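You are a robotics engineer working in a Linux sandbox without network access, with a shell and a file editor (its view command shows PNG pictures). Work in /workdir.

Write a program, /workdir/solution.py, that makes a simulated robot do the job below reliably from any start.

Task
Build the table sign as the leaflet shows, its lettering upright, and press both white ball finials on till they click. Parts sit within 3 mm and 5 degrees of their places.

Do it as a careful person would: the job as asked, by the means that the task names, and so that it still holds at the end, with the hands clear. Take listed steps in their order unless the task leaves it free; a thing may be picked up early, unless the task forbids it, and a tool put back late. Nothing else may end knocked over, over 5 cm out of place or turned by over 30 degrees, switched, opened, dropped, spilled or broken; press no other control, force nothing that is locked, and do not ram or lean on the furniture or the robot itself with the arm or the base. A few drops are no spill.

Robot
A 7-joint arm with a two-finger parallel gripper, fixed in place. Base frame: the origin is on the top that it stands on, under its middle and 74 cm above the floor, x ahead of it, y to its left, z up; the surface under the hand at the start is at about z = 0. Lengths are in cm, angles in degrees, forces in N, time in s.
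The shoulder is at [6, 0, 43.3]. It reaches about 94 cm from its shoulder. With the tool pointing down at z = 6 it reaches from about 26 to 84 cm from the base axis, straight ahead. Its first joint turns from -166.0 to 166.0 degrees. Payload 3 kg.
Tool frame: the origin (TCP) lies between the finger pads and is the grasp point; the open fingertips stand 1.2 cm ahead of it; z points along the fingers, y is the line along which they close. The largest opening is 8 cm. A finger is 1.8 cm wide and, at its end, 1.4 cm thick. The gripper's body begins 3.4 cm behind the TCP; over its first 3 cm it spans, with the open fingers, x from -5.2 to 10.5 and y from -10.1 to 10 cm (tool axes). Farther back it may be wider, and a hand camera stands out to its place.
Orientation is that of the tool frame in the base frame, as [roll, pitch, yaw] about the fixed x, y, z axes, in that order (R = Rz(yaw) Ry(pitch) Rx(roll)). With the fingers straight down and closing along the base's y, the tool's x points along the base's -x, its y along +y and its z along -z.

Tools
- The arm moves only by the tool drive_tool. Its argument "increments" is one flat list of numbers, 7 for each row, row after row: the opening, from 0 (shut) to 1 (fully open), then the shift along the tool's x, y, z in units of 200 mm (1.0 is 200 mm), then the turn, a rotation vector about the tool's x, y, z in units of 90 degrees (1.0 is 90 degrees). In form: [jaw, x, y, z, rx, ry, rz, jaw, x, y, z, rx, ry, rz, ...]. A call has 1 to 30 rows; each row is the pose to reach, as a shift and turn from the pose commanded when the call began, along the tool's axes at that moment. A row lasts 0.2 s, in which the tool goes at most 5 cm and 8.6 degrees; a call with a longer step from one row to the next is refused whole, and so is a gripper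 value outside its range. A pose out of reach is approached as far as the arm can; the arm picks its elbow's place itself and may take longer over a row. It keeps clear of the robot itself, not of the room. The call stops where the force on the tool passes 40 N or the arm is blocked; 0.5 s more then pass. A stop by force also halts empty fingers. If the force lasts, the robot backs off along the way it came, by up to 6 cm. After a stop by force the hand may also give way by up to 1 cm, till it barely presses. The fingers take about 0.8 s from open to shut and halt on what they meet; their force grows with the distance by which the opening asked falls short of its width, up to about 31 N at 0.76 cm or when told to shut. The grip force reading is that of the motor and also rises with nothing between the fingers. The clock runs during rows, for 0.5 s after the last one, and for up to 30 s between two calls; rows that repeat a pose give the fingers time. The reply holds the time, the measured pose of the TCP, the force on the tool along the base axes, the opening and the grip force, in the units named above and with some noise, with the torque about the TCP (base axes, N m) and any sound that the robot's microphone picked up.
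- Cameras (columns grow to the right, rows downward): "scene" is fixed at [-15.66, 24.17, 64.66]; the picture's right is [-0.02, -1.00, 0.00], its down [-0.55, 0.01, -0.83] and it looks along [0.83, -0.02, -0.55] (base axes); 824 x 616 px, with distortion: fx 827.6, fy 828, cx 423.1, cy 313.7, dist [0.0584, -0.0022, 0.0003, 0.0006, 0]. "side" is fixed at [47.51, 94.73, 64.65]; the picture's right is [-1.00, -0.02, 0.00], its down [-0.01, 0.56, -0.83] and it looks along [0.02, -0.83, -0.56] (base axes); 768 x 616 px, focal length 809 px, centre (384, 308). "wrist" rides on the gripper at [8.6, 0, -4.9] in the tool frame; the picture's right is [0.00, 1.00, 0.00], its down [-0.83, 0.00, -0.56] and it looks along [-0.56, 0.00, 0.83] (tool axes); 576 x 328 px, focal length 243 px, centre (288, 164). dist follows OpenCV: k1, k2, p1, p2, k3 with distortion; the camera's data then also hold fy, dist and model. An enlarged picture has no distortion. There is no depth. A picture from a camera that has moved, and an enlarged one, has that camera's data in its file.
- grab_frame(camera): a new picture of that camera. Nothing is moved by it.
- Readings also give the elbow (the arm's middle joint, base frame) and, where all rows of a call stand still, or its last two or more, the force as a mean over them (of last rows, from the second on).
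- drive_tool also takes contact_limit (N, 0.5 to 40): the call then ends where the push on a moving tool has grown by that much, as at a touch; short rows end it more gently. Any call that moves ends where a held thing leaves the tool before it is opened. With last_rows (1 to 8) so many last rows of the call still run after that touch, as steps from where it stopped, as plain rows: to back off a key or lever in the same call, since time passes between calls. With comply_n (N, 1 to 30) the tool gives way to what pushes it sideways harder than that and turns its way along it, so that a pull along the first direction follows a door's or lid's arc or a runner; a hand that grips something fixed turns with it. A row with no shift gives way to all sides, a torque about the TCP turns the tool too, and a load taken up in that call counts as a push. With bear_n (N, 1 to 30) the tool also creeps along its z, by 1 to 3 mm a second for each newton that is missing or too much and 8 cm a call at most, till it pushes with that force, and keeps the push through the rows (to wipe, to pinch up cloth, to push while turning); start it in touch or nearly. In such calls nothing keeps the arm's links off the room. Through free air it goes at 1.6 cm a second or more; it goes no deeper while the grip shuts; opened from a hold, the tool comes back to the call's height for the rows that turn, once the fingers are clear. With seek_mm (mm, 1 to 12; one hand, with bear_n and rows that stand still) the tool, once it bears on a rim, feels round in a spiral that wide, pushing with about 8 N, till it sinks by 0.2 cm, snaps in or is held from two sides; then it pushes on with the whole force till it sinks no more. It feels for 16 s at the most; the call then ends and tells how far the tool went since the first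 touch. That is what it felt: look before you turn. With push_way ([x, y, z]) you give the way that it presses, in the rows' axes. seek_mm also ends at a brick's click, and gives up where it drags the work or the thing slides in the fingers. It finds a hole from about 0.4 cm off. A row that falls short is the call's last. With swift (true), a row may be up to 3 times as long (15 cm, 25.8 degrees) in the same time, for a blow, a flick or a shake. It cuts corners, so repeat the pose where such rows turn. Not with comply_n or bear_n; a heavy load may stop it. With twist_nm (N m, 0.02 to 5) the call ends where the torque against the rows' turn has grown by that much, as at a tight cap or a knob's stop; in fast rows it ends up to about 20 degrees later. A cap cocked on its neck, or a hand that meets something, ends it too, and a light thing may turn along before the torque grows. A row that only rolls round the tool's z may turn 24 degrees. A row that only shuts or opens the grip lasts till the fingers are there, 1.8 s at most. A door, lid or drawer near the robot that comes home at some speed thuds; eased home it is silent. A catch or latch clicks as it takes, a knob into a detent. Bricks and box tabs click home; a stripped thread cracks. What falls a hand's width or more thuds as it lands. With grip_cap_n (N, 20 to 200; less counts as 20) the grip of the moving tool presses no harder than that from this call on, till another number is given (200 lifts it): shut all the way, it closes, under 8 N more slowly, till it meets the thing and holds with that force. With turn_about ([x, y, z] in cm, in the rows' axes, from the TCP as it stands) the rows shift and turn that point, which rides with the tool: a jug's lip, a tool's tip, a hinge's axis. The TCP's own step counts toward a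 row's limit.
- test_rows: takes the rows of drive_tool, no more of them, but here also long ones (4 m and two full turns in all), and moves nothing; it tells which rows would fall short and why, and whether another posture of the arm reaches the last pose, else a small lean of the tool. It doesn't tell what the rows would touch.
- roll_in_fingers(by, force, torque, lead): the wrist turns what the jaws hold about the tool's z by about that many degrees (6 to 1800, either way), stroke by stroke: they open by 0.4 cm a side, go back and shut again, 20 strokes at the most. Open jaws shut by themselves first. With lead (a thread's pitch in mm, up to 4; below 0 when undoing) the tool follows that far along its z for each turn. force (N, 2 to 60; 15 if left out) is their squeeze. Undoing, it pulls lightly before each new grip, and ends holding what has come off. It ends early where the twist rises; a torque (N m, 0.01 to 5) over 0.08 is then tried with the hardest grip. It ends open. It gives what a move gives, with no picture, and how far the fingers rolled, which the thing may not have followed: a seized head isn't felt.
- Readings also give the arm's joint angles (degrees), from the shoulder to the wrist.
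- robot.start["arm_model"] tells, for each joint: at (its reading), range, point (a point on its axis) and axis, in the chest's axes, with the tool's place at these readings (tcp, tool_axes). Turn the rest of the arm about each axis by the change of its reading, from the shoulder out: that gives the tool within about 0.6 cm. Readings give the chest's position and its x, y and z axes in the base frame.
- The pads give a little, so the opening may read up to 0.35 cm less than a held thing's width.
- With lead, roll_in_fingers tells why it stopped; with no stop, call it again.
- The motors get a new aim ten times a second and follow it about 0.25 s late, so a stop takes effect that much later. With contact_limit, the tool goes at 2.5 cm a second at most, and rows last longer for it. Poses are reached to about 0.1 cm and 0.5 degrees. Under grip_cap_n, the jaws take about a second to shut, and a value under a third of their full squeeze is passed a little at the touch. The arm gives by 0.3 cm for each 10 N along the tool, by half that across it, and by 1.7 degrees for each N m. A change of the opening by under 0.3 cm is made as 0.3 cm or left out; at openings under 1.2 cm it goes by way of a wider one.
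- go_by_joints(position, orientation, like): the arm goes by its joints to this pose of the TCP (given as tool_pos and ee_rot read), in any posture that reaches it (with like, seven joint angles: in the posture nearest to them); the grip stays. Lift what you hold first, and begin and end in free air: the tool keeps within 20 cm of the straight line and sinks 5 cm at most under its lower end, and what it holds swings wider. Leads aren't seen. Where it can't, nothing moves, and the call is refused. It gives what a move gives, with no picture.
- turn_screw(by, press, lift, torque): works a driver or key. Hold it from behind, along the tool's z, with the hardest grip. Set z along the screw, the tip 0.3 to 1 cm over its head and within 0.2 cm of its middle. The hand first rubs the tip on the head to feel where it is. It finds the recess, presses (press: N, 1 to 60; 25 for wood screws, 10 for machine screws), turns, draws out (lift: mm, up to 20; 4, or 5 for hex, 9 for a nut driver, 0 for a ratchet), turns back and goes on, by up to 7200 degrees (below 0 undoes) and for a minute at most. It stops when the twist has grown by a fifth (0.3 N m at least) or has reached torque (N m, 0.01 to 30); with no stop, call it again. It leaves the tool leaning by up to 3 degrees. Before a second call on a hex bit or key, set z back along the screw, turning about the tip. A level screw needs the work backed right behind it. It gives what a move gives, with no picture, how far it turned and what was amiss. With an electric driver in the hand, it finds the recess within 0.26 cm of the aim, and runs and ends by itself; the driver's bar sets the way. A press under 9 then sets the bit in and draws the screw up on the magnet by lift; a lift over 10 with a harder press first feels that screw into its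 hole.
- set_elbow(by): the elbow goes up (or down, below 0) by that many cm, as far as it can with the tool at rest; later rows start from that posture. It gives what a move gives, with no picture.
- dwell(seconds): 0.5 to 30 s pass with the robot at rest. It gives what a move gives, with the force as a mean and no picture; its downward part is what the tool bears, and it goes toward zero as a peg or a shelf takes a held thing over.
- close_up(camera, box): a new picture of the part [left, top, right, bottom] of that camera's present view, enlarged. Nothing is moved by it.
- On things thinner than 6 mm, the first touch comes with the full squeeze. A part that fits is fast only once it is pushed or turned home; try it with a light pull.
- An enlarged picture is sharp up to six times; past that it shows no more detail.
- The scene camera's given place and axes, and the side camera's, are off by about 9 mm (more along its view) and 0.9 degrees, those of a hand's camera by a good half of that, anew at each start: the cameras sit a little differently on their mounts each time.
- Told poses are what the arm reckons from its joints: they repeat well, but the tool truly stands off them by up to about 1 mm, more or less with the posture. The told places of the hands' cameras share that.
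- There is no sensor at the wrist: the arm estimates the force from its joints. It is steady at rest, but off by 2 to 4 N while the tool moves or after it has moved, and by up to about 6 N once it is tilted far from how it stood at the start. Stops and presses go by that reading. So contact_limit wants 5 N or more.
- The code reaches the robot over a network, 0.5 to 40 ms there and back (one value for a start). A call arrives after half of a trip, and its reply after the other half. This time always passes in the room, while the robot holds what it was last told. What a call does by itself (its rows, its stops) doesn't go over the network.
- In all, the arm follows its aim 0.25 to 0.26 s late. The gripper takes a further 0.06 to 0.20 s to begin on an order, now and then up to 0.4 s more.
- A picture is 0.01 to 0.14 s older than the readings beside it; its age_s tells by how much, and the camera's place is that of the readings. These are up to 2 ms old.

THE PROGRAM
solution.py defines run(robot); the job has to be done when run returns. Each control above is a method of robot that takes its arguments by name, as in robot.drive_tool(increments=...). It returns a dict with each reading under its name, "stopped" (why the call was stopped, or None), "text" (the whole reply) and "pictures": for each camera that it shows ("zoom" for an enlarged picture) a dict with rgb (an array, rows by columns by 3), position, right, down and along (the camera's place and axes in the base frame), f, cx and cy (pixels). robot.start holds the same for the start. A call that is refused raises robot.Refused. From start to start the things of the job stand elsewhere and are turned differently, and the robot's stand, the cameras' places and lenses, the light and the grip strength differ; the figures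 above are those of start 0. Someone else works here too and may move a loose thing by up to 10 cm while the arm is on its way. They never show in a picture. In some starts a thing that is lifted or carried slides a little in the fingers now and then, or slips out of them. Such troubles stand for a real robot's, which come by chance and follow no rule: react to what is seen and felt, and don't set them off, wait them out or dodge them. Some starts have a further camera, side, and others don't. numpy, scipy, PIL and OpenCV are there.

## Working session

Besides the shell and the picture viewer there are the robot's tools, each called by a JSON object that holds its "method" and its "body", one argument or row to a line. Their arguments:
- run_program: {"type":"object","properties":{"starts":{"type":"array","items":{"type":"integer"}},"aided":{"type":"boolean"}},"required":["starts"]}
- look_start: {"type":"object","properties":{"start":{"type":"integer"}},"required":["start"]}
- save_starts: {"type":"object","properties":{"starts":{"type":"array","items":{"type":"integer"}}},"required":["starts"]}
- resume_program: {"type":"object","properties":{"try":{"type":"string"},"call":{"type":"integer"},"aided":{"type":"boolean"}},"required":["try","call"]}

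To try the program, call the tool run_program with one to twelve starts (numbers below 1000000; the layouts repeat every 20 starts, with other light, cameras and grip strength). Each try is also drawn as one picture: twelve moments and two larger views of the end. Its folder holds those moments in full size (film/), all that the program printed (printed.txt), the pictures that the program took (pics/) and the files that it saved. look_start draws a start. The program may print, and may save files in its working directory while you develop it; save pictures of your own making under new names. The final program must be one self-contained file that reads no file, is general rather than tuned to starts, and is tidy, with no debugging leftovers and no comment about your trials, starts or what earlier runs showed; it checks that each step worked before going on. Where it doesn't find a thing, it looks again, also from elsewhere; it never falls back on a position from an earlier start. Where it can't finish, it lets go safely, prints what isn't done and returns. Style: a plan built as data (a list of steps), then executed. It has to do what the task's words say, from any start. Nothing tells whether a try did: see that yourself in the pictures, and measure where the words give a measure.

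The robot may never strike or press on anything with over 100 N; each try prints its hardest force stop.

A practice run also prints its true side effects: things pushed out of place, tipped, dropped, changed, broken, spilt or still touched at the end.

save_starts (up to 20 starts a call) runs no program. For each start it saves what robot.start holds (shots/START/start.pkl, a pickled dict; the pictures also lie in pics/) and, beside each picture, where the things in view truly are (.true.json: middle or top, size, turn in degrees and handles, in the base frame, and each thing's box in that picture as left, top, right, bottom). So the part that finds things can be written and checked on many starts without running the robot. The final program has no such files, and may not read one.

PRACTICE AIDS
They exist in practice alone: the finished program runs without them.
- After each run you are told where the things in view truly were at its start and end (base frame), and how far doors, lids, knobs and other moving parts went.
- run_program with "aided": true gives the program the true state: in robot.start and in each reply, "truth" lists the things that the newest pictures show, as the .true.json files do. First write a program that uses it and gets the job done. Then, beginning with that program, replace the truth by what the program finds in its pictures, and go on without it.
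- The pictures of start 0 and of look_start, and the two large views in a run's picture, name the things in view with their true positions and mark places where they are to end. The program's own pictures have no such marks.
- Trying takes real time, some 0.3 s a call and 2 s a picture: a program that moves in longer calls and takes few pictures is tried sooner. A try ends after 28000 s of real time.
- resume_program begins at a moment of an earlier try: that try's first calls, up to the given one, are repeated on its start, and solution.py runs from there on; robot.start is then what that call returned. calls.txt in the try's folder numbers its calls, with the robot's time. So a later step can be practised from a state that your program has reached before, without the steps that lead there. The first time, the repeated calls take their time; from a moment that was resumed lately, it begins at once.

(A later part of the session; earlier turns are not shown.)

```bash
cd /workdir; cat src/a_head.py src/b_shape.py src/c_kit.py src/d_arm.py src/e_hand.py
```

```text
"""Build the table sign: two posts into the foot, the board into their grooves, a finial on each post.

Lengths are in cm, angles in degrees, forces in N. A pose is a 4 x 4 matrix in the base frame.
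"""
import copy
import functools
import itertools
from collections import namedtuple

import cv2
import numpy as np
from scipy.spatial import ConvexHull
from scipy.spatial.transform import Rotation


class Trouble(Exception):
    """A step did not work; the message says what was seen or felt."""


# ---------------------------------------------------------------- poses

UP = np.array([0.0, 0.0, 1.0])


def pose(position=(0, 0, 0), turn=(0, 0, 0)):
    """A pose from a position and a rotation vector."""
    result = np.eye(4)
    result[:3, :3] = cv2.Rodrigues(np.radians(np.asarray(turn, float)))[0]
    result[:3, 3] = position
    return result


def flat(x, y, z=0.0, yaw=0.0):
    return pose((x, y, z), (0, 0, yaw))


def inverse(frame):
    result = np.eye(4)
    result[:3, :3] = frame[:3, :3].T
    result[:3, 3] = -frame[:3, :3].T @ frame[:3, 3]
    return result


def carry(frame, points):
    return np.asarray(points, float) @ frame[:3, :3].T + frame[:3, 3]


def lowest(frame, points):
    return carry(frame, points)[:, 2].min()


def shifted(frame, by):
    return pose(by) @ frame


def raised(frame, by):
    return shifted(frame, UP * by)


def turn_of(frame):
    return Rotation.from_matrix(frame[:3, :3]).as_rotvec(degrees=True)


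def heading(vector):
    return np.degrees(np.arctan2(vector[1], vector[0]))


def lean_of(frame):
    return np.degrees(np.arccos(np.clip(frame[2, 2], -1, 1)))


def levelled(frame):
    return flat(*frame[:3, 3], heading(frame[:3, 0]))


def wrap(angle):
    return (angle + 180) % 360 - 180


def norm(vector, axis=-1):
    return np.linalg.norm(vector, axis=axis)


def unit(vector):
    vector = np.asarray(vector, float)
    return vector / np.maximum(norm(vector)[..., None], 1e-9)


# ---------------------------------------------------------------- shapes

def box(xs, ys, zs):
    return np.array(list(itertools.product(xs, ys, zs)), float)


def prism(outline, zs):
    return np.array([(x, y, z) for x, y in outline for z in zs], float)


def rounded(length, width, radius):
    angles = np.radians(np.arange(4)[:, None] * 90 + np.linspace(0, 90, 4)).ravel()
    corners = np.repeat([(1, 1), (-1, 1), (-1, -1), (1, -1)], 4, 0) * (length / 2 - radius, width / 2 - radius)
    return corners + radius * np.c_[np.cos(angles), np.sin(angles)]


def lathe(profile, x=0.0):
    angles = np.radians(np.arange(0, 360, 15))
    return np.array([(x + r * np.cos(a), r * np.sin(a), z) for r, z in profile for a in angles])


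def rim(x, length, width, z):
    """The edges of a rectangular opening in a top face."""
    corners = np.array([(1, 1, 0), (-1, 1, 0), (-1, -1, 0), (1, -1, 0)]) * (length / 2, width / 2, 0) + (x, 0, z)
    return [(a, b, UP, UP, True) for a, b in zip(corners, np.roll(corners, -1, 0))]


def solid_edges(corners):
    """The edges of a convex solid: both ends, the normals of both faces, and whether it is a crease."""
    hull = ConvexHull(corners)
    edges = []
    for face, others in enumerate(hull.neighbors):
        for k, other in enumerate(others):
            one, two = hull.equations[face, :3], hull.equations[other, :3]
            if other > face and one @ two < 0.9999:
                a, b = corners[np.delete(hull.simplices[face], k)]
                edges.append((a, b, one, two, one @ two < 0.5))
    return edges


COMPASS = unit([way for way in itertools.product(range(-2, 3), repeat=3) if max(map(abs, way)) == 2])


class Shape:
    """Convex solids that block sight and the hand, and points on the edges that a camera can see."""

    def __init__(self, solids, edges=None, spacing=0.25):
        self.solids = solids
        self.planes = [np.unique(ConvexHull(s).equations.round(4), axis=0) for s in solids]
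        self.bounds = [np.vstack([p, np.c_[COMPASS, -(s @ COMPASS.T).max(0)]]) for p, s in zip(self.planes, solids)]
        self.corners = np.vstack(solids)
        self.middle = (self.corners.min(0) + self.corners.max(0)) / 2
        self.radius = norm(self.corners - self.middle).max()
        if edges is None:
            edges = [edge for solid in solids for edge in solid_edges(solid)]
        rows = []
        for a, b, one, two, crease in edges:
            count = max(1, round(norm(b - a) / spacing))
            for share in (np.arange(count) + 0.5) / count:
                rows.append(np.r_[a + share * (b - a), unit(b - a), one, two, crease])
        rows = np.array(rows).reshape(-1, 13)
        self.points, self.tangents, self.one, self.two = np.split(rows[:, :12], 4, axis=1)
        self.crease = rows[:, 12] > 0

    def facing(self, eye):
        sight = unit(eye - self.points)
        one, two = (sight * self.one).sum(1) > 0, (sight * self.two).sum(1) > 0
        return (one != two) | (self.crease & one)

    def hides(self, eye, points, margin):
        """Which points have one of the solids, grown by the margin, between them and the eye."""
        hidden = np.zeros(len(points), bool)
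        for planes in self.planes:
            start = points @ planes[:, :3].T + planes[:, 3] - margin
            rate = (eye - points) @ planes[:, :3].T
            cross = -start / np.where(np.abs(rate) < 1e-9, 1e-9, rate)
            enter = np.where(rate <= -1e-9, cross, 0).max(1, initial=0)
            leave = np.where(rate > -1e-9, cross, 1).min(1, initial=1)
            hidden |= enter < leave
        return hidden

    def distance(self, points):
        """A lower bound on how far each point lies outside the shape."""
        return np.min([(points @ p[:, :3].T + p[:, 3]).max(-1) for p in self.bounds], axis=0)


# ---------------------------------------------------------------- the kit's parts

MAX_OPENING = 8.0
FOOT_TOP, SOCKET_X = 3.2, 6.65
TENON, POST_TOP, PEG_X, PEG_TOP = 1.8, 13.6, 0.5, 14.6
RACK_TOP, RACK_X = 2.55, 3.2
EASEL_TOP, BOARD_IN_EASEL, BOARD_REST, BOARD_THICKNESS = 3.1, 7.2, 6.0, 0.35
BALL_MIDDLE, BALL_TOP = 1.1, 2.2


def slab(length, width, top, corner, openings=()):
    """A block that lies on the table. Shadows blur its lower edges, so only the upper ones count."""
    corners = prism(rounded(length, width, corner), (0, top))
    edges = [edge for edge in solid_edges(corners) if min(edge[0][2], edge[1][2]) > 0]
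    return Shape([corners], edges + [edge for opening in openings for edge in rim(*opening, top)], 0.3)


def post_shape():
    """Upright, the origin under the tenon and the groove toward -x."""
    shaft = box((-1.1, 1.1), (-0.9, 0.9), (TENON, POST_TOP))
    tenon = np.vstack([box((-0.7, 0.7), (-0.6, 0.6), (0.12, TENON)), box((-0.58, 0.58), (-0.48, 0.48), (0,))])
    peg = lathe([(0.3, POST_TOP), (0.3, PEG_TOP - 0.2), (0.2, PEG_TOP)], PEG_X)
    edges = [e for e in solid_edges(shaft) if not (e[0][0] < 0 and e[1][0] < 0 and e[0][2] == e[1][2])]
    edges += [e for e in solid_edges(tenon) if min(e[0][2], e[1][2]) < TENON]
    edges += [e for e in solid_edges(peg) if max(e[0][2], e[1][2]) > POST_TOP]
    edges.append((np.array((-0.1, -0.3, POST_TOP)), np.array((-0.1, 0.3, POST_TOP)), UP, UP, True))
    for z, (y, end) in itertools.product((TENON, POST_TOP), ((-0.9, -0.5), (0.9, 0.5))):
        edges.append((np.array((-1.1, y, z)), np.array((-1.1, end, z)), (-1, 0, 0), UP * np.sign(z - 7), True))
    return Shape([shaft, tenon, peg], edges, 0.12)


def board_outline():
    """Upright in the x-z plane, the origin at its middle."""
    eighth = np.array([(0, 6.48), (0.3, 6.08), (0.5, 5.9), (0.8, 5.68), (1.1, 5.56), (1.4, 5.53), (1.8, 5.55),
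                       (2.3, 5.67), (2.8, 5.82), (3.3, 5.94), (3.8, 5.99), (4.2, 5.97), (4.6, 5.85), (5.0, 5.63),
                       (5.33, 5.33)])
    quarter = np.vstack([eighth, eighth[-2:0:-1, ::-1]])
    quarter = np.c_[quarter[:, 0], np.zeros(len(quarter)), quarter[:, 1]]
    return np.vstack([carry(pose(turn=(0, angle, 0)), quarter) for angle in (0, 90, 180, 270)])


def board_shape():
    outline = board_outline()
    across, half = np.array([0.0, 1.0, 0.0]), BOARD_THICKNESS / 2
    normals = unit(np.cross(np.roll(outline, -1, 0) - outline, across))
    edges = []
    for a, b, normal, last in zip(outline, np.roll(outline, -1, 0), normals, np.roll(normals, 1, 0)):
        edges += [(a + half * face, b + half * face, normal, face, True) for face in (across, -across)]
        edges += [(a - half * across, a + half * across, normal, last, normal @ last < 0.5)] * 3
    core, points = rounded(11, 11, 1.5), [(6.45, 0), (0, 6.45), (-6.45, 0), (0, -6.45)]
    lobes = [rounded(4, 4, 1.9) + (x, z) for x in (-3.93, 3.93) for z in (-3.93, 3.93)]
    return Shape([prism(part, (-half, half))[:, (0, 2, 1)] for part in (core, points, *lobes)], edges, 0.1)


def ball_shape():
    """Upright, the origin in the mouth of its hole. The solid ends above the hole's bevel, which it must not hide."""
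    profile = [(0.81, 0), (1.09, 0.4), (1.18, BALL_MIDDLE), (1.09, 1.55), (0.87, 1.9), (0.56, 2.13), (0.15, BALL_TOP)]
    edges = [(a, b, one, two, a[2] == b[2] == 0) for a, b, one, two, _ in solid_edges(lathe(profile))]
    for ring in (lathe([(0.43, 0)]), lathe([(0.32, 0.09)])):
        edges += [(a, b, -UP, -UP, True) for a, b in zip(ring, np.roll(ring, -1, 0))]
    return Shape([lathe([(0.81, 0.09), *profile[1:]])], edges, 0.15)


def leaflet_shape():
    """A card that leans back over a base plate, its print toward -y."""
    front, ridge, back = (-9.65, 0.35), (5.5, 26.45), (9.75, 0.1)
    corners = np.array([(x, y, z) for x in (-21, 21) for y, z in (front, ridge, back)], float)
    pairs = ((0, 3), (1, 4), (2, 5), (0, 1), (3, 4), (0, 2), (3, 5))
    return Shape([corners], [(corners[a], corners[b], UP, UP, True) for a, b in pairs], 0.7)


def finger_shape(side):
    """One finger in the tool frame, its pad's face at y = 0."""
    pad = box((-0.9, 0.9), (0, side * 1.44), (-0.45, 1.2))
    stem = np.vstack([box((-0.9, 0.9), (side * 0.8, side * 1.6), (-0.45,)), box((-1.05, 1.05), (side * 0.9, side * 3), (-3.4,))])
    return Shape([pad, stem], [])


def finger_lines(side):
    """The edges of a finger that the wrist camera sees."""
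    lines = np.array([(0.788, 0.080, 1.105, 0.810, 1.360, 1.103), (0.898, 0.943, -0.417, 0.885, 0.950, 0.763),
                      (0.892, 1.438, -0.417, 0.893, 1.427, 0.763), (0.876, 0.300, -0.475, 0.871, 0.850, -0.478),
                      (-0.869, 0.060, -0.477, -0.876, 0.800, -0.493), (-0.803, 0.809, -0.524, 0.797, 0.806, -0.531),
                      (0.914, 1.588, -0.578, 0.962, 1.997, -1.262), (-0.804, -0.012, -0.492, -0.353, -0.004, -0.492)])
    core = box((-0.1, 0.1), (side * 0.4, side * 0.5), (0.3, 0.4))
    front = (1, 0, 0)
    return Shape([core], [(a, b, front, front, True) for a, b in lines.reshape(-1, 2, 3) * (1, side, 1)], 0.04)


FOOT = slab(20, 8, FOOT_TOP, 0.6, [(-SOCKET_X, 1.44, 1.24), (SOCKET_X, 1.44, 1.24), (0, 2.56, 0.52)])
RACK = slab(13, 6, RACK_TOP, 0.3)
EASEL = slab(15, 4.45, EASEL_TOP, 0.3, [(0, 13.1, 0.44)])
POST = post_shape()
BOARD = board_shape()
BALL = ball_shape()
LEAFLET = leaflet_shape()
PLINTH = Shape([box((-20, 15.5), (-12, 24), (5.5, 10.5)), box((-12, 15), (-9, 9), (0, 30))], [])
MAST = Shape([prism(rounded(7, 7, 3) + (-15, 18.5), (10, 100))], [])
FINGERS = {side: finger_shape(side) for side in (-1, 1)}
FINGER_LINES = {side: finger_lines(side) for side in (-1, 1)}

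POST_HEAD = box((-1.1, 1.1), (-0.9, 0.9), (POST_TOP - 1.5, PEG_TOP))
BOARD_EDGE = np.array([[(6, 0, -3.8), (6, 0, 3.8)], [(6, 0, 3.8), (5.3, 0, 5.3)],
                       [(5.3, 0, 5.3), (3.8, 0, 6)], [(3.8, 0, 6), (1, 0, 5.6)]])

GROUPS = {
    "foot": [("foot", FOOT, np.eye(4))],
    "rack": [("rack", RACK, np.eye(4))] + [("post", POST, flat(x, 0, 0.7)) for x in (-RACK_X, RACK_X)],
    "easel": [("easel", EASEL, np.eye(4)), ("board", BOARD, flat(0, 0, BOARD_IN_EASEL))],
    "finial": [("finial", BALL, np.eye(4))],
}


# ---------------------------------------------------------------- the arm's geometry

ELBOW_SWAY = 0.15
"""How readily the elbow swings aside, against the other joints."""


class Arm:
    """Kinematics of the arm, for many postures at once. Postures are planned with the elbow on top."""

    def __init__(self, start):
        model = start["arm_model"]
        chest = np.eye(4)
        chest[:3, :3], chest[:3, 3] = np.array(start["chest axes"]).T, start["chest position"]
        self.at = np.array(model["at"], float)
        self.low, self.high = np.array(model["range"], float).T
        self.points = carry(chest, model["point"])
        self.axes = unit(np.array(model["axis"]) @ chest[:3, :3].T)
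        self.tool = np.eye(4)
        self.tool[:3, :3] = Rotation.from_matrix(chest[:3, :3] @ np.array(model["tool_axes"]).T).as_matrix()
        self.tool[:3, 3] = carry(chest, model["tcp"])
        self.base = self.points[0] * (1, 1, 0)

    def chain(self, joints):
        """The tool's pose and each joint's point and axis."""
        frame = np.tile(np.eye(4), (len(joints), 1, 1))
        points, axes = np.zeros((2, len(joints), 7, 3))
        for k, angles in enumerate((joints - self.at).T):
            points[:, k] = frame[:, :3, :3] @ self.points[k] + frame[:, :3, 3]
            axes[:, k] = frame[:, :3, :3] @ self.axes[k]
            step = np.tile(np.eye(4), (len(joints), 1, 1))
            step[:, :3, :3] = Rotation.from_rotvec(angles[:, None] * self.axes[k], degrees=True).as_matrix()
            step[:, :3, 3] = self.points[k] - step[:, :3, :3] @ self.points[k]
            frame = frame @ step
        return frame @ self.tool, points, axes

    def solve(self, goals, seed=None):
        """Joint angles for each goal, and by how much they miss it."""
        goals = np.asarray(goals)
        low, high = self.low + 3, self.high - 3
        low[3], low[5], low[6], high[6] = 38, 8, -720, 720
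        if seed is None:
            bearing = heading((goals[:, :3, 3] - self.base).T)
            joints = np.tile([0.0, 15, 0, 120, 0, 50, 0], (len(goals), 1))
            joints[:, 0] = bearing
            joints[:, 6] = wrap(bearing - heading(-goals[:, :3, 0].T))
        else:
            joints = np.broadcast_to(seed, (len(goals), 7)).astype(float)
        for _ in range(20):
            tools, points, axes = self.chain(joints)
            turn = Rotation.from_matrix(goals[:, :3, :3] @ tools[:, :3, :3].transpose(0, 2, 1)).as_rotvec()
            error = np.c_[goals[:, :3, 3] - tools[:, :3, 3], 40 * turn]
            rates = np.concatenate([np.cross(axes, tools[:, None, :3, 3] - points), 40 * axes], axis=2)
            rates[:, 2] *= ELBOW_SWAY
            for _ in range(2):
                square = rates @ rates.transpose(0, 2, 1) + 4 * np.eye(7)
                step = np.degrees(np.linalg.solve(square, rates @ error[..., None])[..., 0])
                rates[((joints <= low) & (step < 0)) | ((joints >= high) & (step > 0))] = 0
            step[:, 2] *= ELBOW_SWAY
            joints = np.clip(joints + np.clip(step, -20, 20), low, high)
        if seed is None:
            middle = (self.low[6] + self.high[6]) / 2
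            joints[:, 6] = middle + wrap(joints[:, 6] - middle)
        return joints, norm(error)

    def lifts(self, tool, height):
        """Poses that take the tool up to a height: straight, but for a swerve where the wrist would crowd the shoulder."""
        def crowding(frame):
            wrist = carry(frame, -21 * UP) - self.points[1]
            return max(0.0, 8.8 + np.sqrt(max(0.0, 25 ** 2 - wrist[2] ** 2)) - norm(wrist[:2]))

        rise, outward = height - tool[2, 3], unit((tool[:3, 3] - self.base) * (1, 1, 0))
        poses = [raised(tool, rise * share) for share in (0.35, 0.7, 1) if rise > 0.5]
        return [shifted(frame, outward * max(0.0, crowding(frame) - crowding(tool))) for frame in poses]

    def strain(self, joints, miss):
        """A cost that grows near joint limits, a stretched elbow and a straight wrist."""
        spare = np.minimum(joints - self.low, self.high - joints)
        spare[:, 3] = np.minimum(2.5 * (self.high[3] - joints[:, 3]), joints[:, 3] - 33)
        spare[:, 5] = np.minimum(spare[:, 5], joints[:, 5])
        cost = (np.maximum(1 - spare / 25, 0) ** 2).sum(1) * 12 + (joints[:, 4] / 60) ** 4
        return cost + np.where((miss > 0.15) | (spare.min(1) < 7), 1000 + miss, 0)


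def hand_balls(opening):
    """The hand as balls in the tool frame: x, y, z and radius."""
    half = opening / 2
    balls = [(8.8, 0, -5.7, 2.3), (5.5, 0, -7.5, 1.5), (0, 0, -15, 7.5)]
    balls += [(-3.4, y, z, 2) for y in (-1.2, 1.2) for z in (-5.6, -8)]
    balls += [(x, y, -4.9, 1.5) for x in (-1, 1) for y in np.linspace(-8.8, 8.8, 13)]
    balls += [(0, y, -7.6, 3.2) for y in np.linspace(-7.2, 7.2, 7)]
    for side in (-1, 1):
        balls += [(x, side * (half + y), z, 0.42) for x in (-0.5, 0.5) for y in (0.4, 1.05) for z in (0.8, 0)]
        balls += [(x, side * (half + y), z, 0.7) for x in (-0.35, 0.35) for y, z in ((1.35, -1.2), (1.7, -2.4), (2.3, -2.8))]
    return np.array(balls)


# ---------------------------------------------------------------- moving the hand

def line(start, goal, step, turn=7.5):
    """Evenly spaced poses after start, the last of them goal."""
    move = inverse(start) @ goal
    shift, spin = move[:3, 3], turn_of(move)
    count = int(max(1, np.ceil(norm(shift) / step), np.ceil(norm(spin) / turn)))
    return [start @ pose(shift * k / count, spin * k / count) for k in range(1, count + 1)]


class Hand:
    """Drives the tool and keeps the newest readings. aim is the pose that was last commanded."""

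    def __init__(self, robot):
        self.robot, self.clicks = robot, 0
        self.read(robot.start)
        self.aim = self.tool
        self.jaw = min(self.opening / MAX_OPENING, 1.0)

    def read(self, reply):
        self.tool = pose(reply["tool_pos"])
        self.tool[:3, :3] = Rotation.from_euler("xyz", reply["ee_rot"], degrees=True).as_matrix()
        self.joints = np.array(reply["joint angles"], float)
        self.opening = reply["gripper_width"]
        self.stopped = reply["stopped"]
        sounds = [line for line in reply["text"].splitlines() if line.startswith("heard")]
        self.clicks += any("snap" in line or "click" in line for line in sounds)
        debug("   t", reply["t"], "p", reply["tool_pos"], "F", reply["contact_force"], "w", self.opening, "q", self.joints.round().astype(int).tolist(), [l for l in reply["text"].split("\n") if not l.startswith(("t:", "tool_pos", "ee_rot", "contact_force", "torque", "gripper_", "joint", "elbow", "chest", "mean f"))] or "")  # DEBUG

    def drive(self, poses, **options):
        """Goes through the poses, one row each. Tells whether the hand got to the last one."""
        while poses:
            steps = [inverse(self.aim) @ p for p in poses[:30]]
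            steps = list(itertools.takewhile(lambda s: norm(turn_of(s)) < 165, steps))
            rows = [[self.jaw, *(s[:3, 3] / 20), *(turn_of(s) / 90)] for s in steps]
            self.read(self.robot.drive_tool(increments=np.ravel(rows).tolist(), **options))
            self.aim, poses = poses[len(steps) - 1], poses[len(steps):]
            lag = inverse(self.aim) @ self.tool
            if self.stopped or norm(lag[:3, 3]) > 1.5 or norm(turn_of(lag)) > 4:
                self.aim = self.tool
                return False
        return True

    def go(self, goal, step=3.0, **options):
        return self.drive(line(self.aim, goal, step), **options)

    def feel(self, goal, step=0.5, limit=8):
        """Goes to the goal unless something pushes back first."""
        return self.go(goal, step, contact_limit=limit)

    def set_opening(self, width):
        self.jaw = min(width / MAX_OPENING, 1.0)
        self.drive([self.aim] * 4)

    def rest(self):
        """Lets the arm come to rest in free air; later moves start from where it then stands."""
        self.read(self.robot.dwell(seconds=0.5))
        self.aim = self.tool

    def swing(self, goal, joints):
        """Goes to the goal by the joints, ending in the posture nearest to the given one."""
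        angles = Rotation.from_matrix(goal[:3, :3]).as_euler("xyz", degrees=True)
        try:
            self.read(self.robot.go_by_joints(position=goal[:3, 3].tolist(), orientation=angles.tolist(), like=joints.tolist()))
        except self.robot.Refused as why:
            debug("REFUSED", goal[:3, 3].round(), joints.round(), why)  # DEBUG
            return False
        self.aim = self.tool
        return not self.stopped
```

```bash
cd /workdir; cat src/f_vision.py src/fa_spot.py src/g_eyes.py
```

```text
# ---------------------------------------------------------------- pictures

def camera_pose(picture):
    frame = pose(picture["position"])
    axes = np.array([picture["right"], picture["down"], picture["along"]]).T
    frame[:3, :3] = Rotation.from_matrix(axes).as_matrix()
    return frame


def sample(image, pixels):
    """The image's values at pixel positions of shape (rows, columns, 2)."""
    grid = (pixels - 0.5).astype(np.float32)
    return cv2.remap(image, grid[..., 0], grid[..., 1], cv2.INTER_LINEAR, borderMode=cv2.BORDER_CONSTANT)


def doubled(normals):
    """Directions as doubled angles, so that opposite ones are equal."""
    x, y = normals.T
    return np.c_[x * x - y * y, 2 * x * y]


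class View:
    """A picture, the pose of its camera, and where the hand was."""

    def __init__(self, picture, frame, tool, opening):
        self.rgb = picture["rgb"]
        self.size = np.array(self.rgb.shape[1::-1])
        self.focus = np.array([picture["f"], picture.get("fy", picture["f"])])
        self.centre = np.array([picture["cx"], picture["cy"]])
        self.barrel = picture.get("dist", (0.0, 0.0))[:2]
        self.frame, self.tool, self.opening = frame, tool, opening
        self.eye = frame[:3, 3]

    def project(self, points):
        local = (points - self.eye) @ self.frame[:3, :3]
        plane = local[..., :2] / np.maximum(local[..., 2:], 1e-3)
        square = np.minimum((plane ** 2).sum(-1, keepdims=True), 2)
        return self.centre + self.focus * plane * (1 + self.barrel[0] * square + self.barrel[1] * square ** 2)

    def shows(self, pixels, border=0):
        return ((pixels > border) & (pixels < self.size - border)).all(-1)

    def tones(self):
        return cv2.GaussianBlur(np.sqrt(self.rgb.astype(np.float32) + 4), (0, 0), 0.9)

    def warmth(self):
        """High on everything white or wooden, low on the table and on what is dark."""
        return 2 * np.log(self.tones[..., 0]) - 0.8 * np.log(self.tones[..., 2])

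    def tint(self):
        """Red against blue, whatever the brightness."""
        return 2 * np.log(self.tones[..., 0] / self.tones[..., 2])

    def slate(self, table):
        """Near 1 on what is darker and less blue than the table, thin bright strokes left out."""
        ground = np.log(cv2.morphologyEx(self.tones, cv2.MORPH_OPEN, np.ones((7, 7))))
        light, tint = 2 * ground.mean(2), 2 * (ground[..., 0] - ground[..., 2]) - table
        dark = np.median(light[np.abs(tint) < 0.1]) - light
        return np.clip(dark / 0.3 - 0.3, 0, 1) * np.clip(np.minimum(tint / 0.08 - 0.8, (0.75 - tint) / 0.15), 0, 1)

    def tint_at(self, points):
        """The tint where points of shape (rows, columns, 3) show; not a number where they are out of view."""
        pixels = self.project(points)
        return np.where(self.shows(pixels, 1), sample(self.tint, pixels), np.nan)

    def grain(self):
        """The gradient that noise alone gives."""
        return float(np.median(norm(self.tones[:, 2:] - self.tones[:, :-2]))) + 0.01

    def directions(self):
        """Edge directions as doubled angles, of length near 1 on any clear edge."""
        dx, dy = (cv2.Sobel(self.tones, cv2.CV_32F, *axis, scale=0.25) for axis in ((1, 0), (0, 1)))
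        xx, yy, xy = (dx * dx).sum(2), (dy * dy).sum(2), (dx * dy).sum(2)
        level = cv2.dilate(xx + yy, np.ones((5, 5))) + (4 * self.grain) ** 2
        return np.dstack([(xx - yy) / level, 2 * xy / level])

    def edges_near(self, pixels, normals, reach):
        """How far along each normal the nearest clear edge lies, and how clear it is."""
        offsets = np.arange(-reach - 2, reach + 3)
        across = pixels[:, None] + offsets[:, None] * normals[:, None]
        along = normals[:, None, ::-1] * (1, -1)
        profile = np.mean([sample(self.tones, across + k * along) for k in (-1.5, 0, 1.5)], axis=0)
        slope = norm(profile[:, 2:] - profile[:, :-2])
        before, here, after = slope[:, :-2], slope[:, 1:-1], slope[:, 2:]
        offsets = offsets[2:-2]
        peaks = np.where((here >= before) & (here >= after), here, 0)
        best = np.arange(len(pixels)), np.argmax(peaks * np.exp(-(offsets / reach) ** 2 * 1.5), axis=1)
        fine = 0.5 * (before - after)[best] / np.minimum((before - 2 * here + after)[best], -1e-6)
        gaps = offsets[best[1]] + np.clip(fine, -1, 1)
        found = sample(self.directions, across[best[0], best[1] + 2][None])[0]
        parallel = (unit(found) * doubled(normals)).sum(1) > 0.6
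        return gaps, parallel * np.clip(peaks[best] / self.grain / 2.5 - 0.6, 0, 1)


# ---------------------------------------------------------------- fitting a shape's edges to pictures

class Part:
    """A shape and its pose: in the base frame, or in the tool frame while it is held. home is where it last stood."""

    def __init__(self, name, shape, frame, held=False):
        self.name, self.shape, self.frame, self.held = name, shape, frame, held
        self.home, self.mounted = frame, False

    def at(self, tool):
        return tool @ self.frame if self.held else self.frame

    def middle(self):
        return carry(self.frame, self.shape.middle)

    def hides(self, eye, points, margin):
        back = inverse(self.frame)
        return self.shape.hides(carry(back, eye), carry(back, points), margin)


Match = namedtuple("Match", "change quality count")
"""A change of pose, the share of the visible edge points that pictures then confirm, and how many there are."""


def fingers(opening, shapes=FINGERS):
    return [Part("finger", shapes[side], pose((0, side * opening / 2, 0)), held=True) for side in (-1, 1)]


def trace(parts, change, pivot, view, blockers):
    """The parts' visible edge points in a view: pixels, normals, and pixel rates for a shift and a turn."""
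    parent = view.tool if parts[0].held else np.eye(4)
    placed = [(part.shape, parent @ change @ part.frame) for part in parts]
    points, tangents = [], []
    for shape, frame in placed:
        keep = shape.facing(carry(inverse(frame), view.eye))
        points.append(carry(frame, shape.points[keep]))
        tangents.append(shape.tangents[keep] @ frame[:3, :3].T)
    points, tangents = np.vstack(points), np.vstack(tangents)
    keep = view.shows(view.project(points), 4)
    points, tangents = points[keep], tangents[keep]
    hiders = [(*item, -0.01) for item in placed] + [(p.shape, p.at(view.tool), 0.06) for p in blockers]
    for shape, frame, margin in hiders:
        back = inverse(frame)
        keep = ~shape.hides(carry(back, view.eye), carry(back, points), margin)
        points, tangents = points[keep], tangents[keep]
    pixels = view.project(points)
    along = view.project(points + 0.01 * tangents) - pixels
    arm = points - carry(parent, pivot)
    moves = [axis + 0 * arm for axis in parent[:3, :3].T]
    moves += [np.radians(np.cross(axis, arm)) for axis in parent[:3, :3].T]
    rates = np.stack([(view.project(points + 0.01 * move) - pixels) * 100 for move in moves], axis=-1)
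    stretch = np.sqrt(norm(along) / max(norm(along).max(initial=0), 1e-9))
    return pixels, unit(along)[:, ::-1] * (1, -1), rates, stretch


def nudge(pivot, step):
    return pose(pivot + step[:3], step[3:]) @ pose(-pivot)


def align(traces, views, spread, random):
    """The shift and turn, within the spread, that lays the traced edges on edges of the same direction."""
    middle, scatter = np.zeros(6), np.diag(spread ** 2)
    best = middle
    for _ in range(7):
        tries = random.multivariate_normal(middle, scatter, 1500)
        tries[0] = best
        score, count = np.zeros(len(tries)), 1e-9
        for (pixels, normals, rates, weight), view in zip(traces, views):
            if len(pixels) < 3:
                continue
            pick = random.permutation(len(pixels))[:160]
            moved = pixels[pick] + np.einsum("nij,kj->kni", rates[pick], tries)
            sway = np.median(np.einsum("kni,ni->kn", moved - pixels[pick], normals[pick]).std(0))
            blur = np.clip(sway / 5, 0.8, 12)
            found = sample(cv2.GaussianBlur(view.directions, (0, 0), blur), moved) * (1 + blur / 2)
            score += (found * doubled(normals[pick])).sum(-1) @ weight[pick]
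            count += weight[pick].sum()
        score = score / count - 0.004 * ((tries / spread) ** 2).sum(1)
        elite = tries[np.argsort(-score)[:40]]
        best, middle = elite[0], elite[:10].mean(0)
        scatter = 0.8 * np.cov(elite.T) + 0.1 * scatter
    return best


def fit(parts, views, spread, blockers, pivot, search=True):
    """Fits parts, as one rigid body, to the edges in the views.

    spread tells how far it may be off: along and about the axes of the frame that it is given in.
    Without search, only the edges right beside its own are tried, which is quick.
    """
    spread = np.array(spread, float)
    pivot = np.array(pivot, float)

    def traced(total):
        return [trace(parts, nudge(pivot, total), pivot + total[:3], view, blockers) for view in views]

    def refine(total):
        for reach in (7, 5, 4, 3, 3):
            rows = [(np.einsum("ni,nij->nj", normals, rates), *view.edges_near(pixels, normals, reach), weight,
                     norm(rates[:, 0, :3]))
                    for (pixels, normals, rates, weight), view in zip(traced(total), views) if len(pixels)]
            if sum(len(row[0]) for row in rows) < 10:
                return Match(np.zeros(6), 0.0, 0.0)
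            rates, gaps, clear, weight, scale = (np.concatenate(column) for column in zip(*rows))
            step = np.zeros(6)
            for _ in range(5):
                left = gaps - rates @ step
                trust = 0.3 * weight * clear / (1 + (left / (reach / 4)) ** 2)
                square = (rates.T * trust) @ rates + np.diag(spread ** -2)
                step = np.linalg.solve(square, (rates.T * trust) @ gaps - total / spread ** 2)
            total = total + step
        confirmed = np.minimum(3 * clear, 1) / (1 + (left / np.clip(0.025 * scale, 1.3, 2.5)) ** 4)
        return Match(total, np.average(confirmed, weights=weight), weight.sum())

    random = np.random.default_rng(0)
    best = refine(np.zeros(6))
    for anew in (True, False, True, False) if search else ():
        middle = np.zeros(6) if anew else best.change
        guess = middle + align(traced(middle), views, spread if anew else spread / 3, random)
        best = max(best, refine(guess), key=lambda match: match.quality)
        if best.quality > 0.85:
            break
    return best._replace(change=nudge(pivot, best.change))


# ---------------------------------------------------------------- spotting things in wide pictures

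Pattern = namedtuple("Pattern", "outlines cell yaws shade", defaults=["warmth"])
"""Level outlines, each a height and corners; the search's steps; the shade that is higher on the outlines' left."""


def oblong(length, width, x=0.0):
    return np.array([(1, 1), (-1, 1), (-1, -1), (1, -1), (1, 1)]) * (length / 2, width / 2) + (x, 0)


PATTERNS = {
    "foot": Pattern([(FOOT_TOP, oblong(20, 8)), (FOOT_TOP, oblong(2.56, 0.52)[::-1])]
                    + [(FOOT_TOP, oblong(1.44, 1.24, x)[::-1]) for x in (-SOCKET_X, SOCKET_X)], 0.4, range(0, 180, 4)),
    "rack": Pattern([(RACK_TOP, oblong(13, 6))], 0.4, range(0, 180, 5)),
    "easel": Pattern([(EASEL_TOP, oblong(15, 4.45))], 0.4, range(0, 180, 5)),
    "finial": Pattern([(BALL_MIDDLE, lathe([(1.2, 0)])[np.arange(25) % 24, :2])], 0.25, [0]),
    "leaflet": Pattern([(0.35, [(-21, -8), (-21, -9.65), (21, -9.65), (21, -8)]), (26.45, [(21, 5.5), (-21, 5.5)])]
                       + [(z, [(x, y - x / 7), (x, y + x / 7)]) for z, y in ((7, -5.8), (18, 0.6)) for x in (-21, 21)],
                       0.7, range(0, 360, 3)),
}


def slopes(views, grid, height, shade):
    """Which way a shade rises, on a level plane as the views show it."""
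    points = np.dstack([grid, np.full(grid.shape[:2], height)])
    total = np.zeros(grid.shape, np.float32)
    for view in views:
        pixels = view.project(points)
        plane = cv2.GaussianBlur(sample(getattr(view, shade), pixels), (0, 0), 0.7)
        slope = np.dstack([cv2.Sobel(plane, cv2.CV_32F, *axis, scale=0.25) for axis in ((1, 0), (0, 1))])
        seen = cv2.erode(view.shows(pixels, 2).astype(np.uint8), np.ones((7, 7)))
        total += slope * (seen / (norm(slope) + 0.08))[..., None]
    return total / len(views)


def spot(pattern, views, middle, radius):
    """Yields the poses where the pattern's outlines fit best, each with its score."""
    steps = np.arange(-radius, radius, pattern.cell)
    grid = np.dstack(np.meshgrid(steps, steps)) + middle[:2]
    strokes = {}
    for height, corners in pattern.outlines:
        for a, b in zip(np.array(corners, float), corners[1:]):
            count = int(np.ceil(2 * norm(b - a) / pattern.cell))
            left = np.array([a[1] - b[1], b[0] - a[0]]) / count
            strokes.setdefault(height, []).extend((a + (k + 0.5) / count * (b - a), left) for k in range(count))
    strokes = {height: np.array(rows) for height, rows in strokes.items()}
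    length = sum(norm(rows[:, 1]).sum() for rows in strokes.values())
    maps = {height: cv2.split(slopes(views, grid, height, pattern.shade)) for height in strokes}
    best, turns = np.full(grid.shape[:2], -1.0), np.zeros(grid.shape[:2])
    for yaw in pattern.yaws:
        score = 0
        for height, rows in strokes.items():
            points, normals = (rows @ flat(0, 0, 0, yaw)[:2, :2].T).transpose(1, 0, 2)
            cells = np.round(points / pattern.cell).astype(int)
            half = np.abs(cells).max()
            for image, weights in zip(maps[height], normals.T):
                kernel = np.zeros((2 * half + 1, 2 * half + 1), np.float32)
                np.add.at(kernel, (half + cells[:, 1], half + cells[:, 0]), weights / length)
                score = score + cv2.filter2D(image, -1, kernel, borderType=cv2.BORDER_CONSTANT)
        turns[score > best] = yaw
        best = np.maximum(best, score)
    while best.max() > 0.15:
        cell = np.unravel_index(best.argmax(), best.shape)
        yield flat(*grid[cell], 0, turns[cell]), best[cell]
        best[norm(grid - grid[cell]) < 7 * pattern.cell] = 0


def blocked(eye, points, parts):
    """Which points have one of the parts between them and the eye."""
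    return np.any([part.hides(eye, points, 0.3) for part in parts], axis=0)


def fallen_posts(views, middle):
    """The middle and the direction of whatever looks most like a post that lies flat, or with one end on something."""
    found = []
    for height, slope in ((1.1, 0), (4.0, 0), (2.7, 14), (4.0, 28)):
        axis = pose(turn=(0, -slope, 0))[:3, 0]
        half = np.array([(0, -1.25), (6.8, -1.25), (6.8, 1.25), (0, 1.25)]) * (axis[0], 1)
        pattern = Pattern([(height + 3.4 * end * axis[2], end * half) for end in (1, -1)], 0.4, range(0, 360, 6), "tint")
        for frame, score in itertools.islice(spot(pattern, views, middle, 30), 2):
            found.append((score, carry(frame, UP * height), frame[:3, :3] @ axis))
    return [lead for score, *lead in sorted(found, key=lambda lead: -lead[0]) if score > 0.4]


def fallen_boards(views, middle, table):
    """Yields the poses in which the board's outline best takes in a slate-coloured patch of all the views."""
    outline = board_outline()[::2]
    inner = np.vstack([0.88 * outline, 0.6 * outline[::3], 0.3 * outline[::7]])
    probes = np.vstack([inner, 1.14 * outline])
    weights = np.r_[np.full(len(inner), 1 / len(inner)), np.full(len(outline), -0.8 / len(outline))]
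    maps = [view.slate(table).astype(np.float32) - 0.5 for view in views]
    random, found = np.random.default_rng(0), []
    for _ in range(3):
        places = middle * (1, 1, 0) + random.uniform((-25, -25, 0), (25, 25, 9), (30000, 3))
        turns = Rotation.from_euler("xyz", random.uniform(-180, 180, (30000, 3)) * (0.3, 0.3, 1), degrees=True)
        turns = turns * Rotation.from_euler("x", 90, degrees=True)
        for keep, sway in ((300, 2.0), (200, 1.4), (100, 1.0), (50, 0.6), (20, 0.4), (10, 0.2), (1, 0.0)):
            points = np.einsum("nij,pj->npi", turns.as_matrix(), probes) + places[:, None]
            scores = np.mean([sample(cv2.GaussianBlur(image, (0, 0), 1 + sway), view.project(points)) @ weights
                              for image, view in zip(maps, views)], axis=0)
            scores -= (points[:, :len(inner), 2].min(1) < -0.5) + sum(norm(places - place) < 7 for place in found)
            best = np.argsort(-scores)[np.arange(6000) % keep]
            places = places[best] + random.normal(0, sway / 2, (6000, 3))
            turns = Rotation.from_rotvec(random.normal(0, 6 * sway, (6000, 3)), degrees=True) * turns[best]
        debug("board lead", scores.max().round(2), places[0].round(1))  # DEBUG
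        if scores.max() < 0.25:
            return
        found.append(places[0])
        yield pose(places[0], turns[0].as_rotvec(degrees=True))


def by_lettering(frame, views, others):
    """The board's pose, turned in its plane so that the white word runs level and the pink wave lies under it."""
    steps = np.arange(-4.4, 4.5, 0.1)
    grid = box(steps, (0,), steps)
    white, pink = np.zeros((2, len(grid)))
    for view in views:
        facing = unit(view.eye - frame[:3, 3]) @ frame[:3, 1]
        points = carry(frame, grid + (0, np.sign(facing) * BOARD_THICKNESS / 2, 0))
        seen = view.shows(view.project(points), 1) & ~blocked(view.eye, points + unit(view.eye - points), others)
        if seen.any():
            light = np.log(sample(view.tones, view.project(points[seen])[None])[0])
            light = abs(facing) * (light - np.median(light, axis=0))
            white[seen] += light[:, 1]
            pink[seen] += light[:, 0] - light[:, 1]
    turns, scores = [pose(turn=(0, angle, 0)) for angle in (0, 90, 180, 270)], []
    for turn in turns:
        x, _, z = carry(inverse(turn), grid).T
        ends, wave = (np.abs(x) > 3) & (np.abs(z) < 1.2), (np.abs(x) < 2.6) & (np.abs(z + 2.5) < 0.5)
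        scores.append(white[ends].mean() + (white + 6 * pink)[wave].mean() + 0.15 * (frame @ turn)[2, 2])
    debug("lettering", np.round(scores, 2))  # DEBUG
    return frame @ turns[np.argmax(scores)]


def post_guesses(middle, axis):
    """The poses of a post that lies along an axis, with either end first."""
    turns = [flat(*middle, heading(way)) @ pose(turn=(0, np.degrees(np.arccos(way[2])), 0)) for way in (axis, -axis)]
    return [turn @ flat(0, 0, -POST_TOP / 2, roll) for turn in turns for roll in range(0, 360, 45)]


def ball_guesses(middle):
    """The poses in which a finial may have come to rest."""
    turns = [(0, 0), (0, 180), *itertools.product(range(0, 360, 20), (55, 80, 101, 126, 147))]
    return [flat(*middle, yaw) @ pose(turn=(0, lean, 0)) @ pose(-UP * BALL_MIDDLE) for yaw, lean in turns]


# ---------------------------------------------------------------- the cameras

class Eyes:
    """Takes pictures. mount is what the wrist camera truly sits off its told place, in the tool frame."""

    def __init__(self, robot, hand):
        self.robot, self.hand = robot, hand
        self.first = robot.start["pictures"]
        self.seat = inverse(hand.tool) @ camera_pose(self.first["wrist"])
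        self.mount = np.eye(4)

    def view(self, camera, picture, tool=None):
        frame = camera_pose(picture)
        if camera == "wrist":
            tool = frame @ inverse(self.seat) if tool is None else tool
            frame = tool @ self.mount @ self.seat
        view = View(picture, frame, self.hand.tool if tool is None else tool, self.hand.opening)
        view.camera, view.picture = camera, picture  # DEBUG
        return view

    def expected(self, camera="wrist", tool=None):
        """The view that the camera has now, or would have from the given tool pose, without a new picture."""
        return self.view(camera, self.first[camera], self.hand.tool if tool is None else tool)

    def whole(self, camera="wrist"):
        return logged(self.view(camera, self.robot.grab_frame(camera=camera)["pictures"][camera]))

    def close(self, points, slack, camera="wrist"):
        """An enlarged picture of the points and slack cm around them, or None where they are out of view."""
        wide = self.expected(camera)
        pixels = wide.project(points)
        inside = wide.shows(pixels)
        if not inside.any():
            return None
        pad = slack * wide.focus[0] / norm(points[inside] - wide.eye).mean()
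        pixels = np.clip(pixels, 0, wide.size)
        low, high = pixels.min(0) - pad, pixels.max(0) + pad
        half = wide.size / 2 * np.clip(((high - low) / wide.size).max(), 1 / 6, 0.95)
        middle = np.clip((low + high) / 2, half, wide.size - half)
        window = np.r_[middle - half, middle + half].astype(int).tolist()
        return logged(self.view(camera, self.robot.close_up(camera=camera, box=window)["pictures"]["zoom"]))
```

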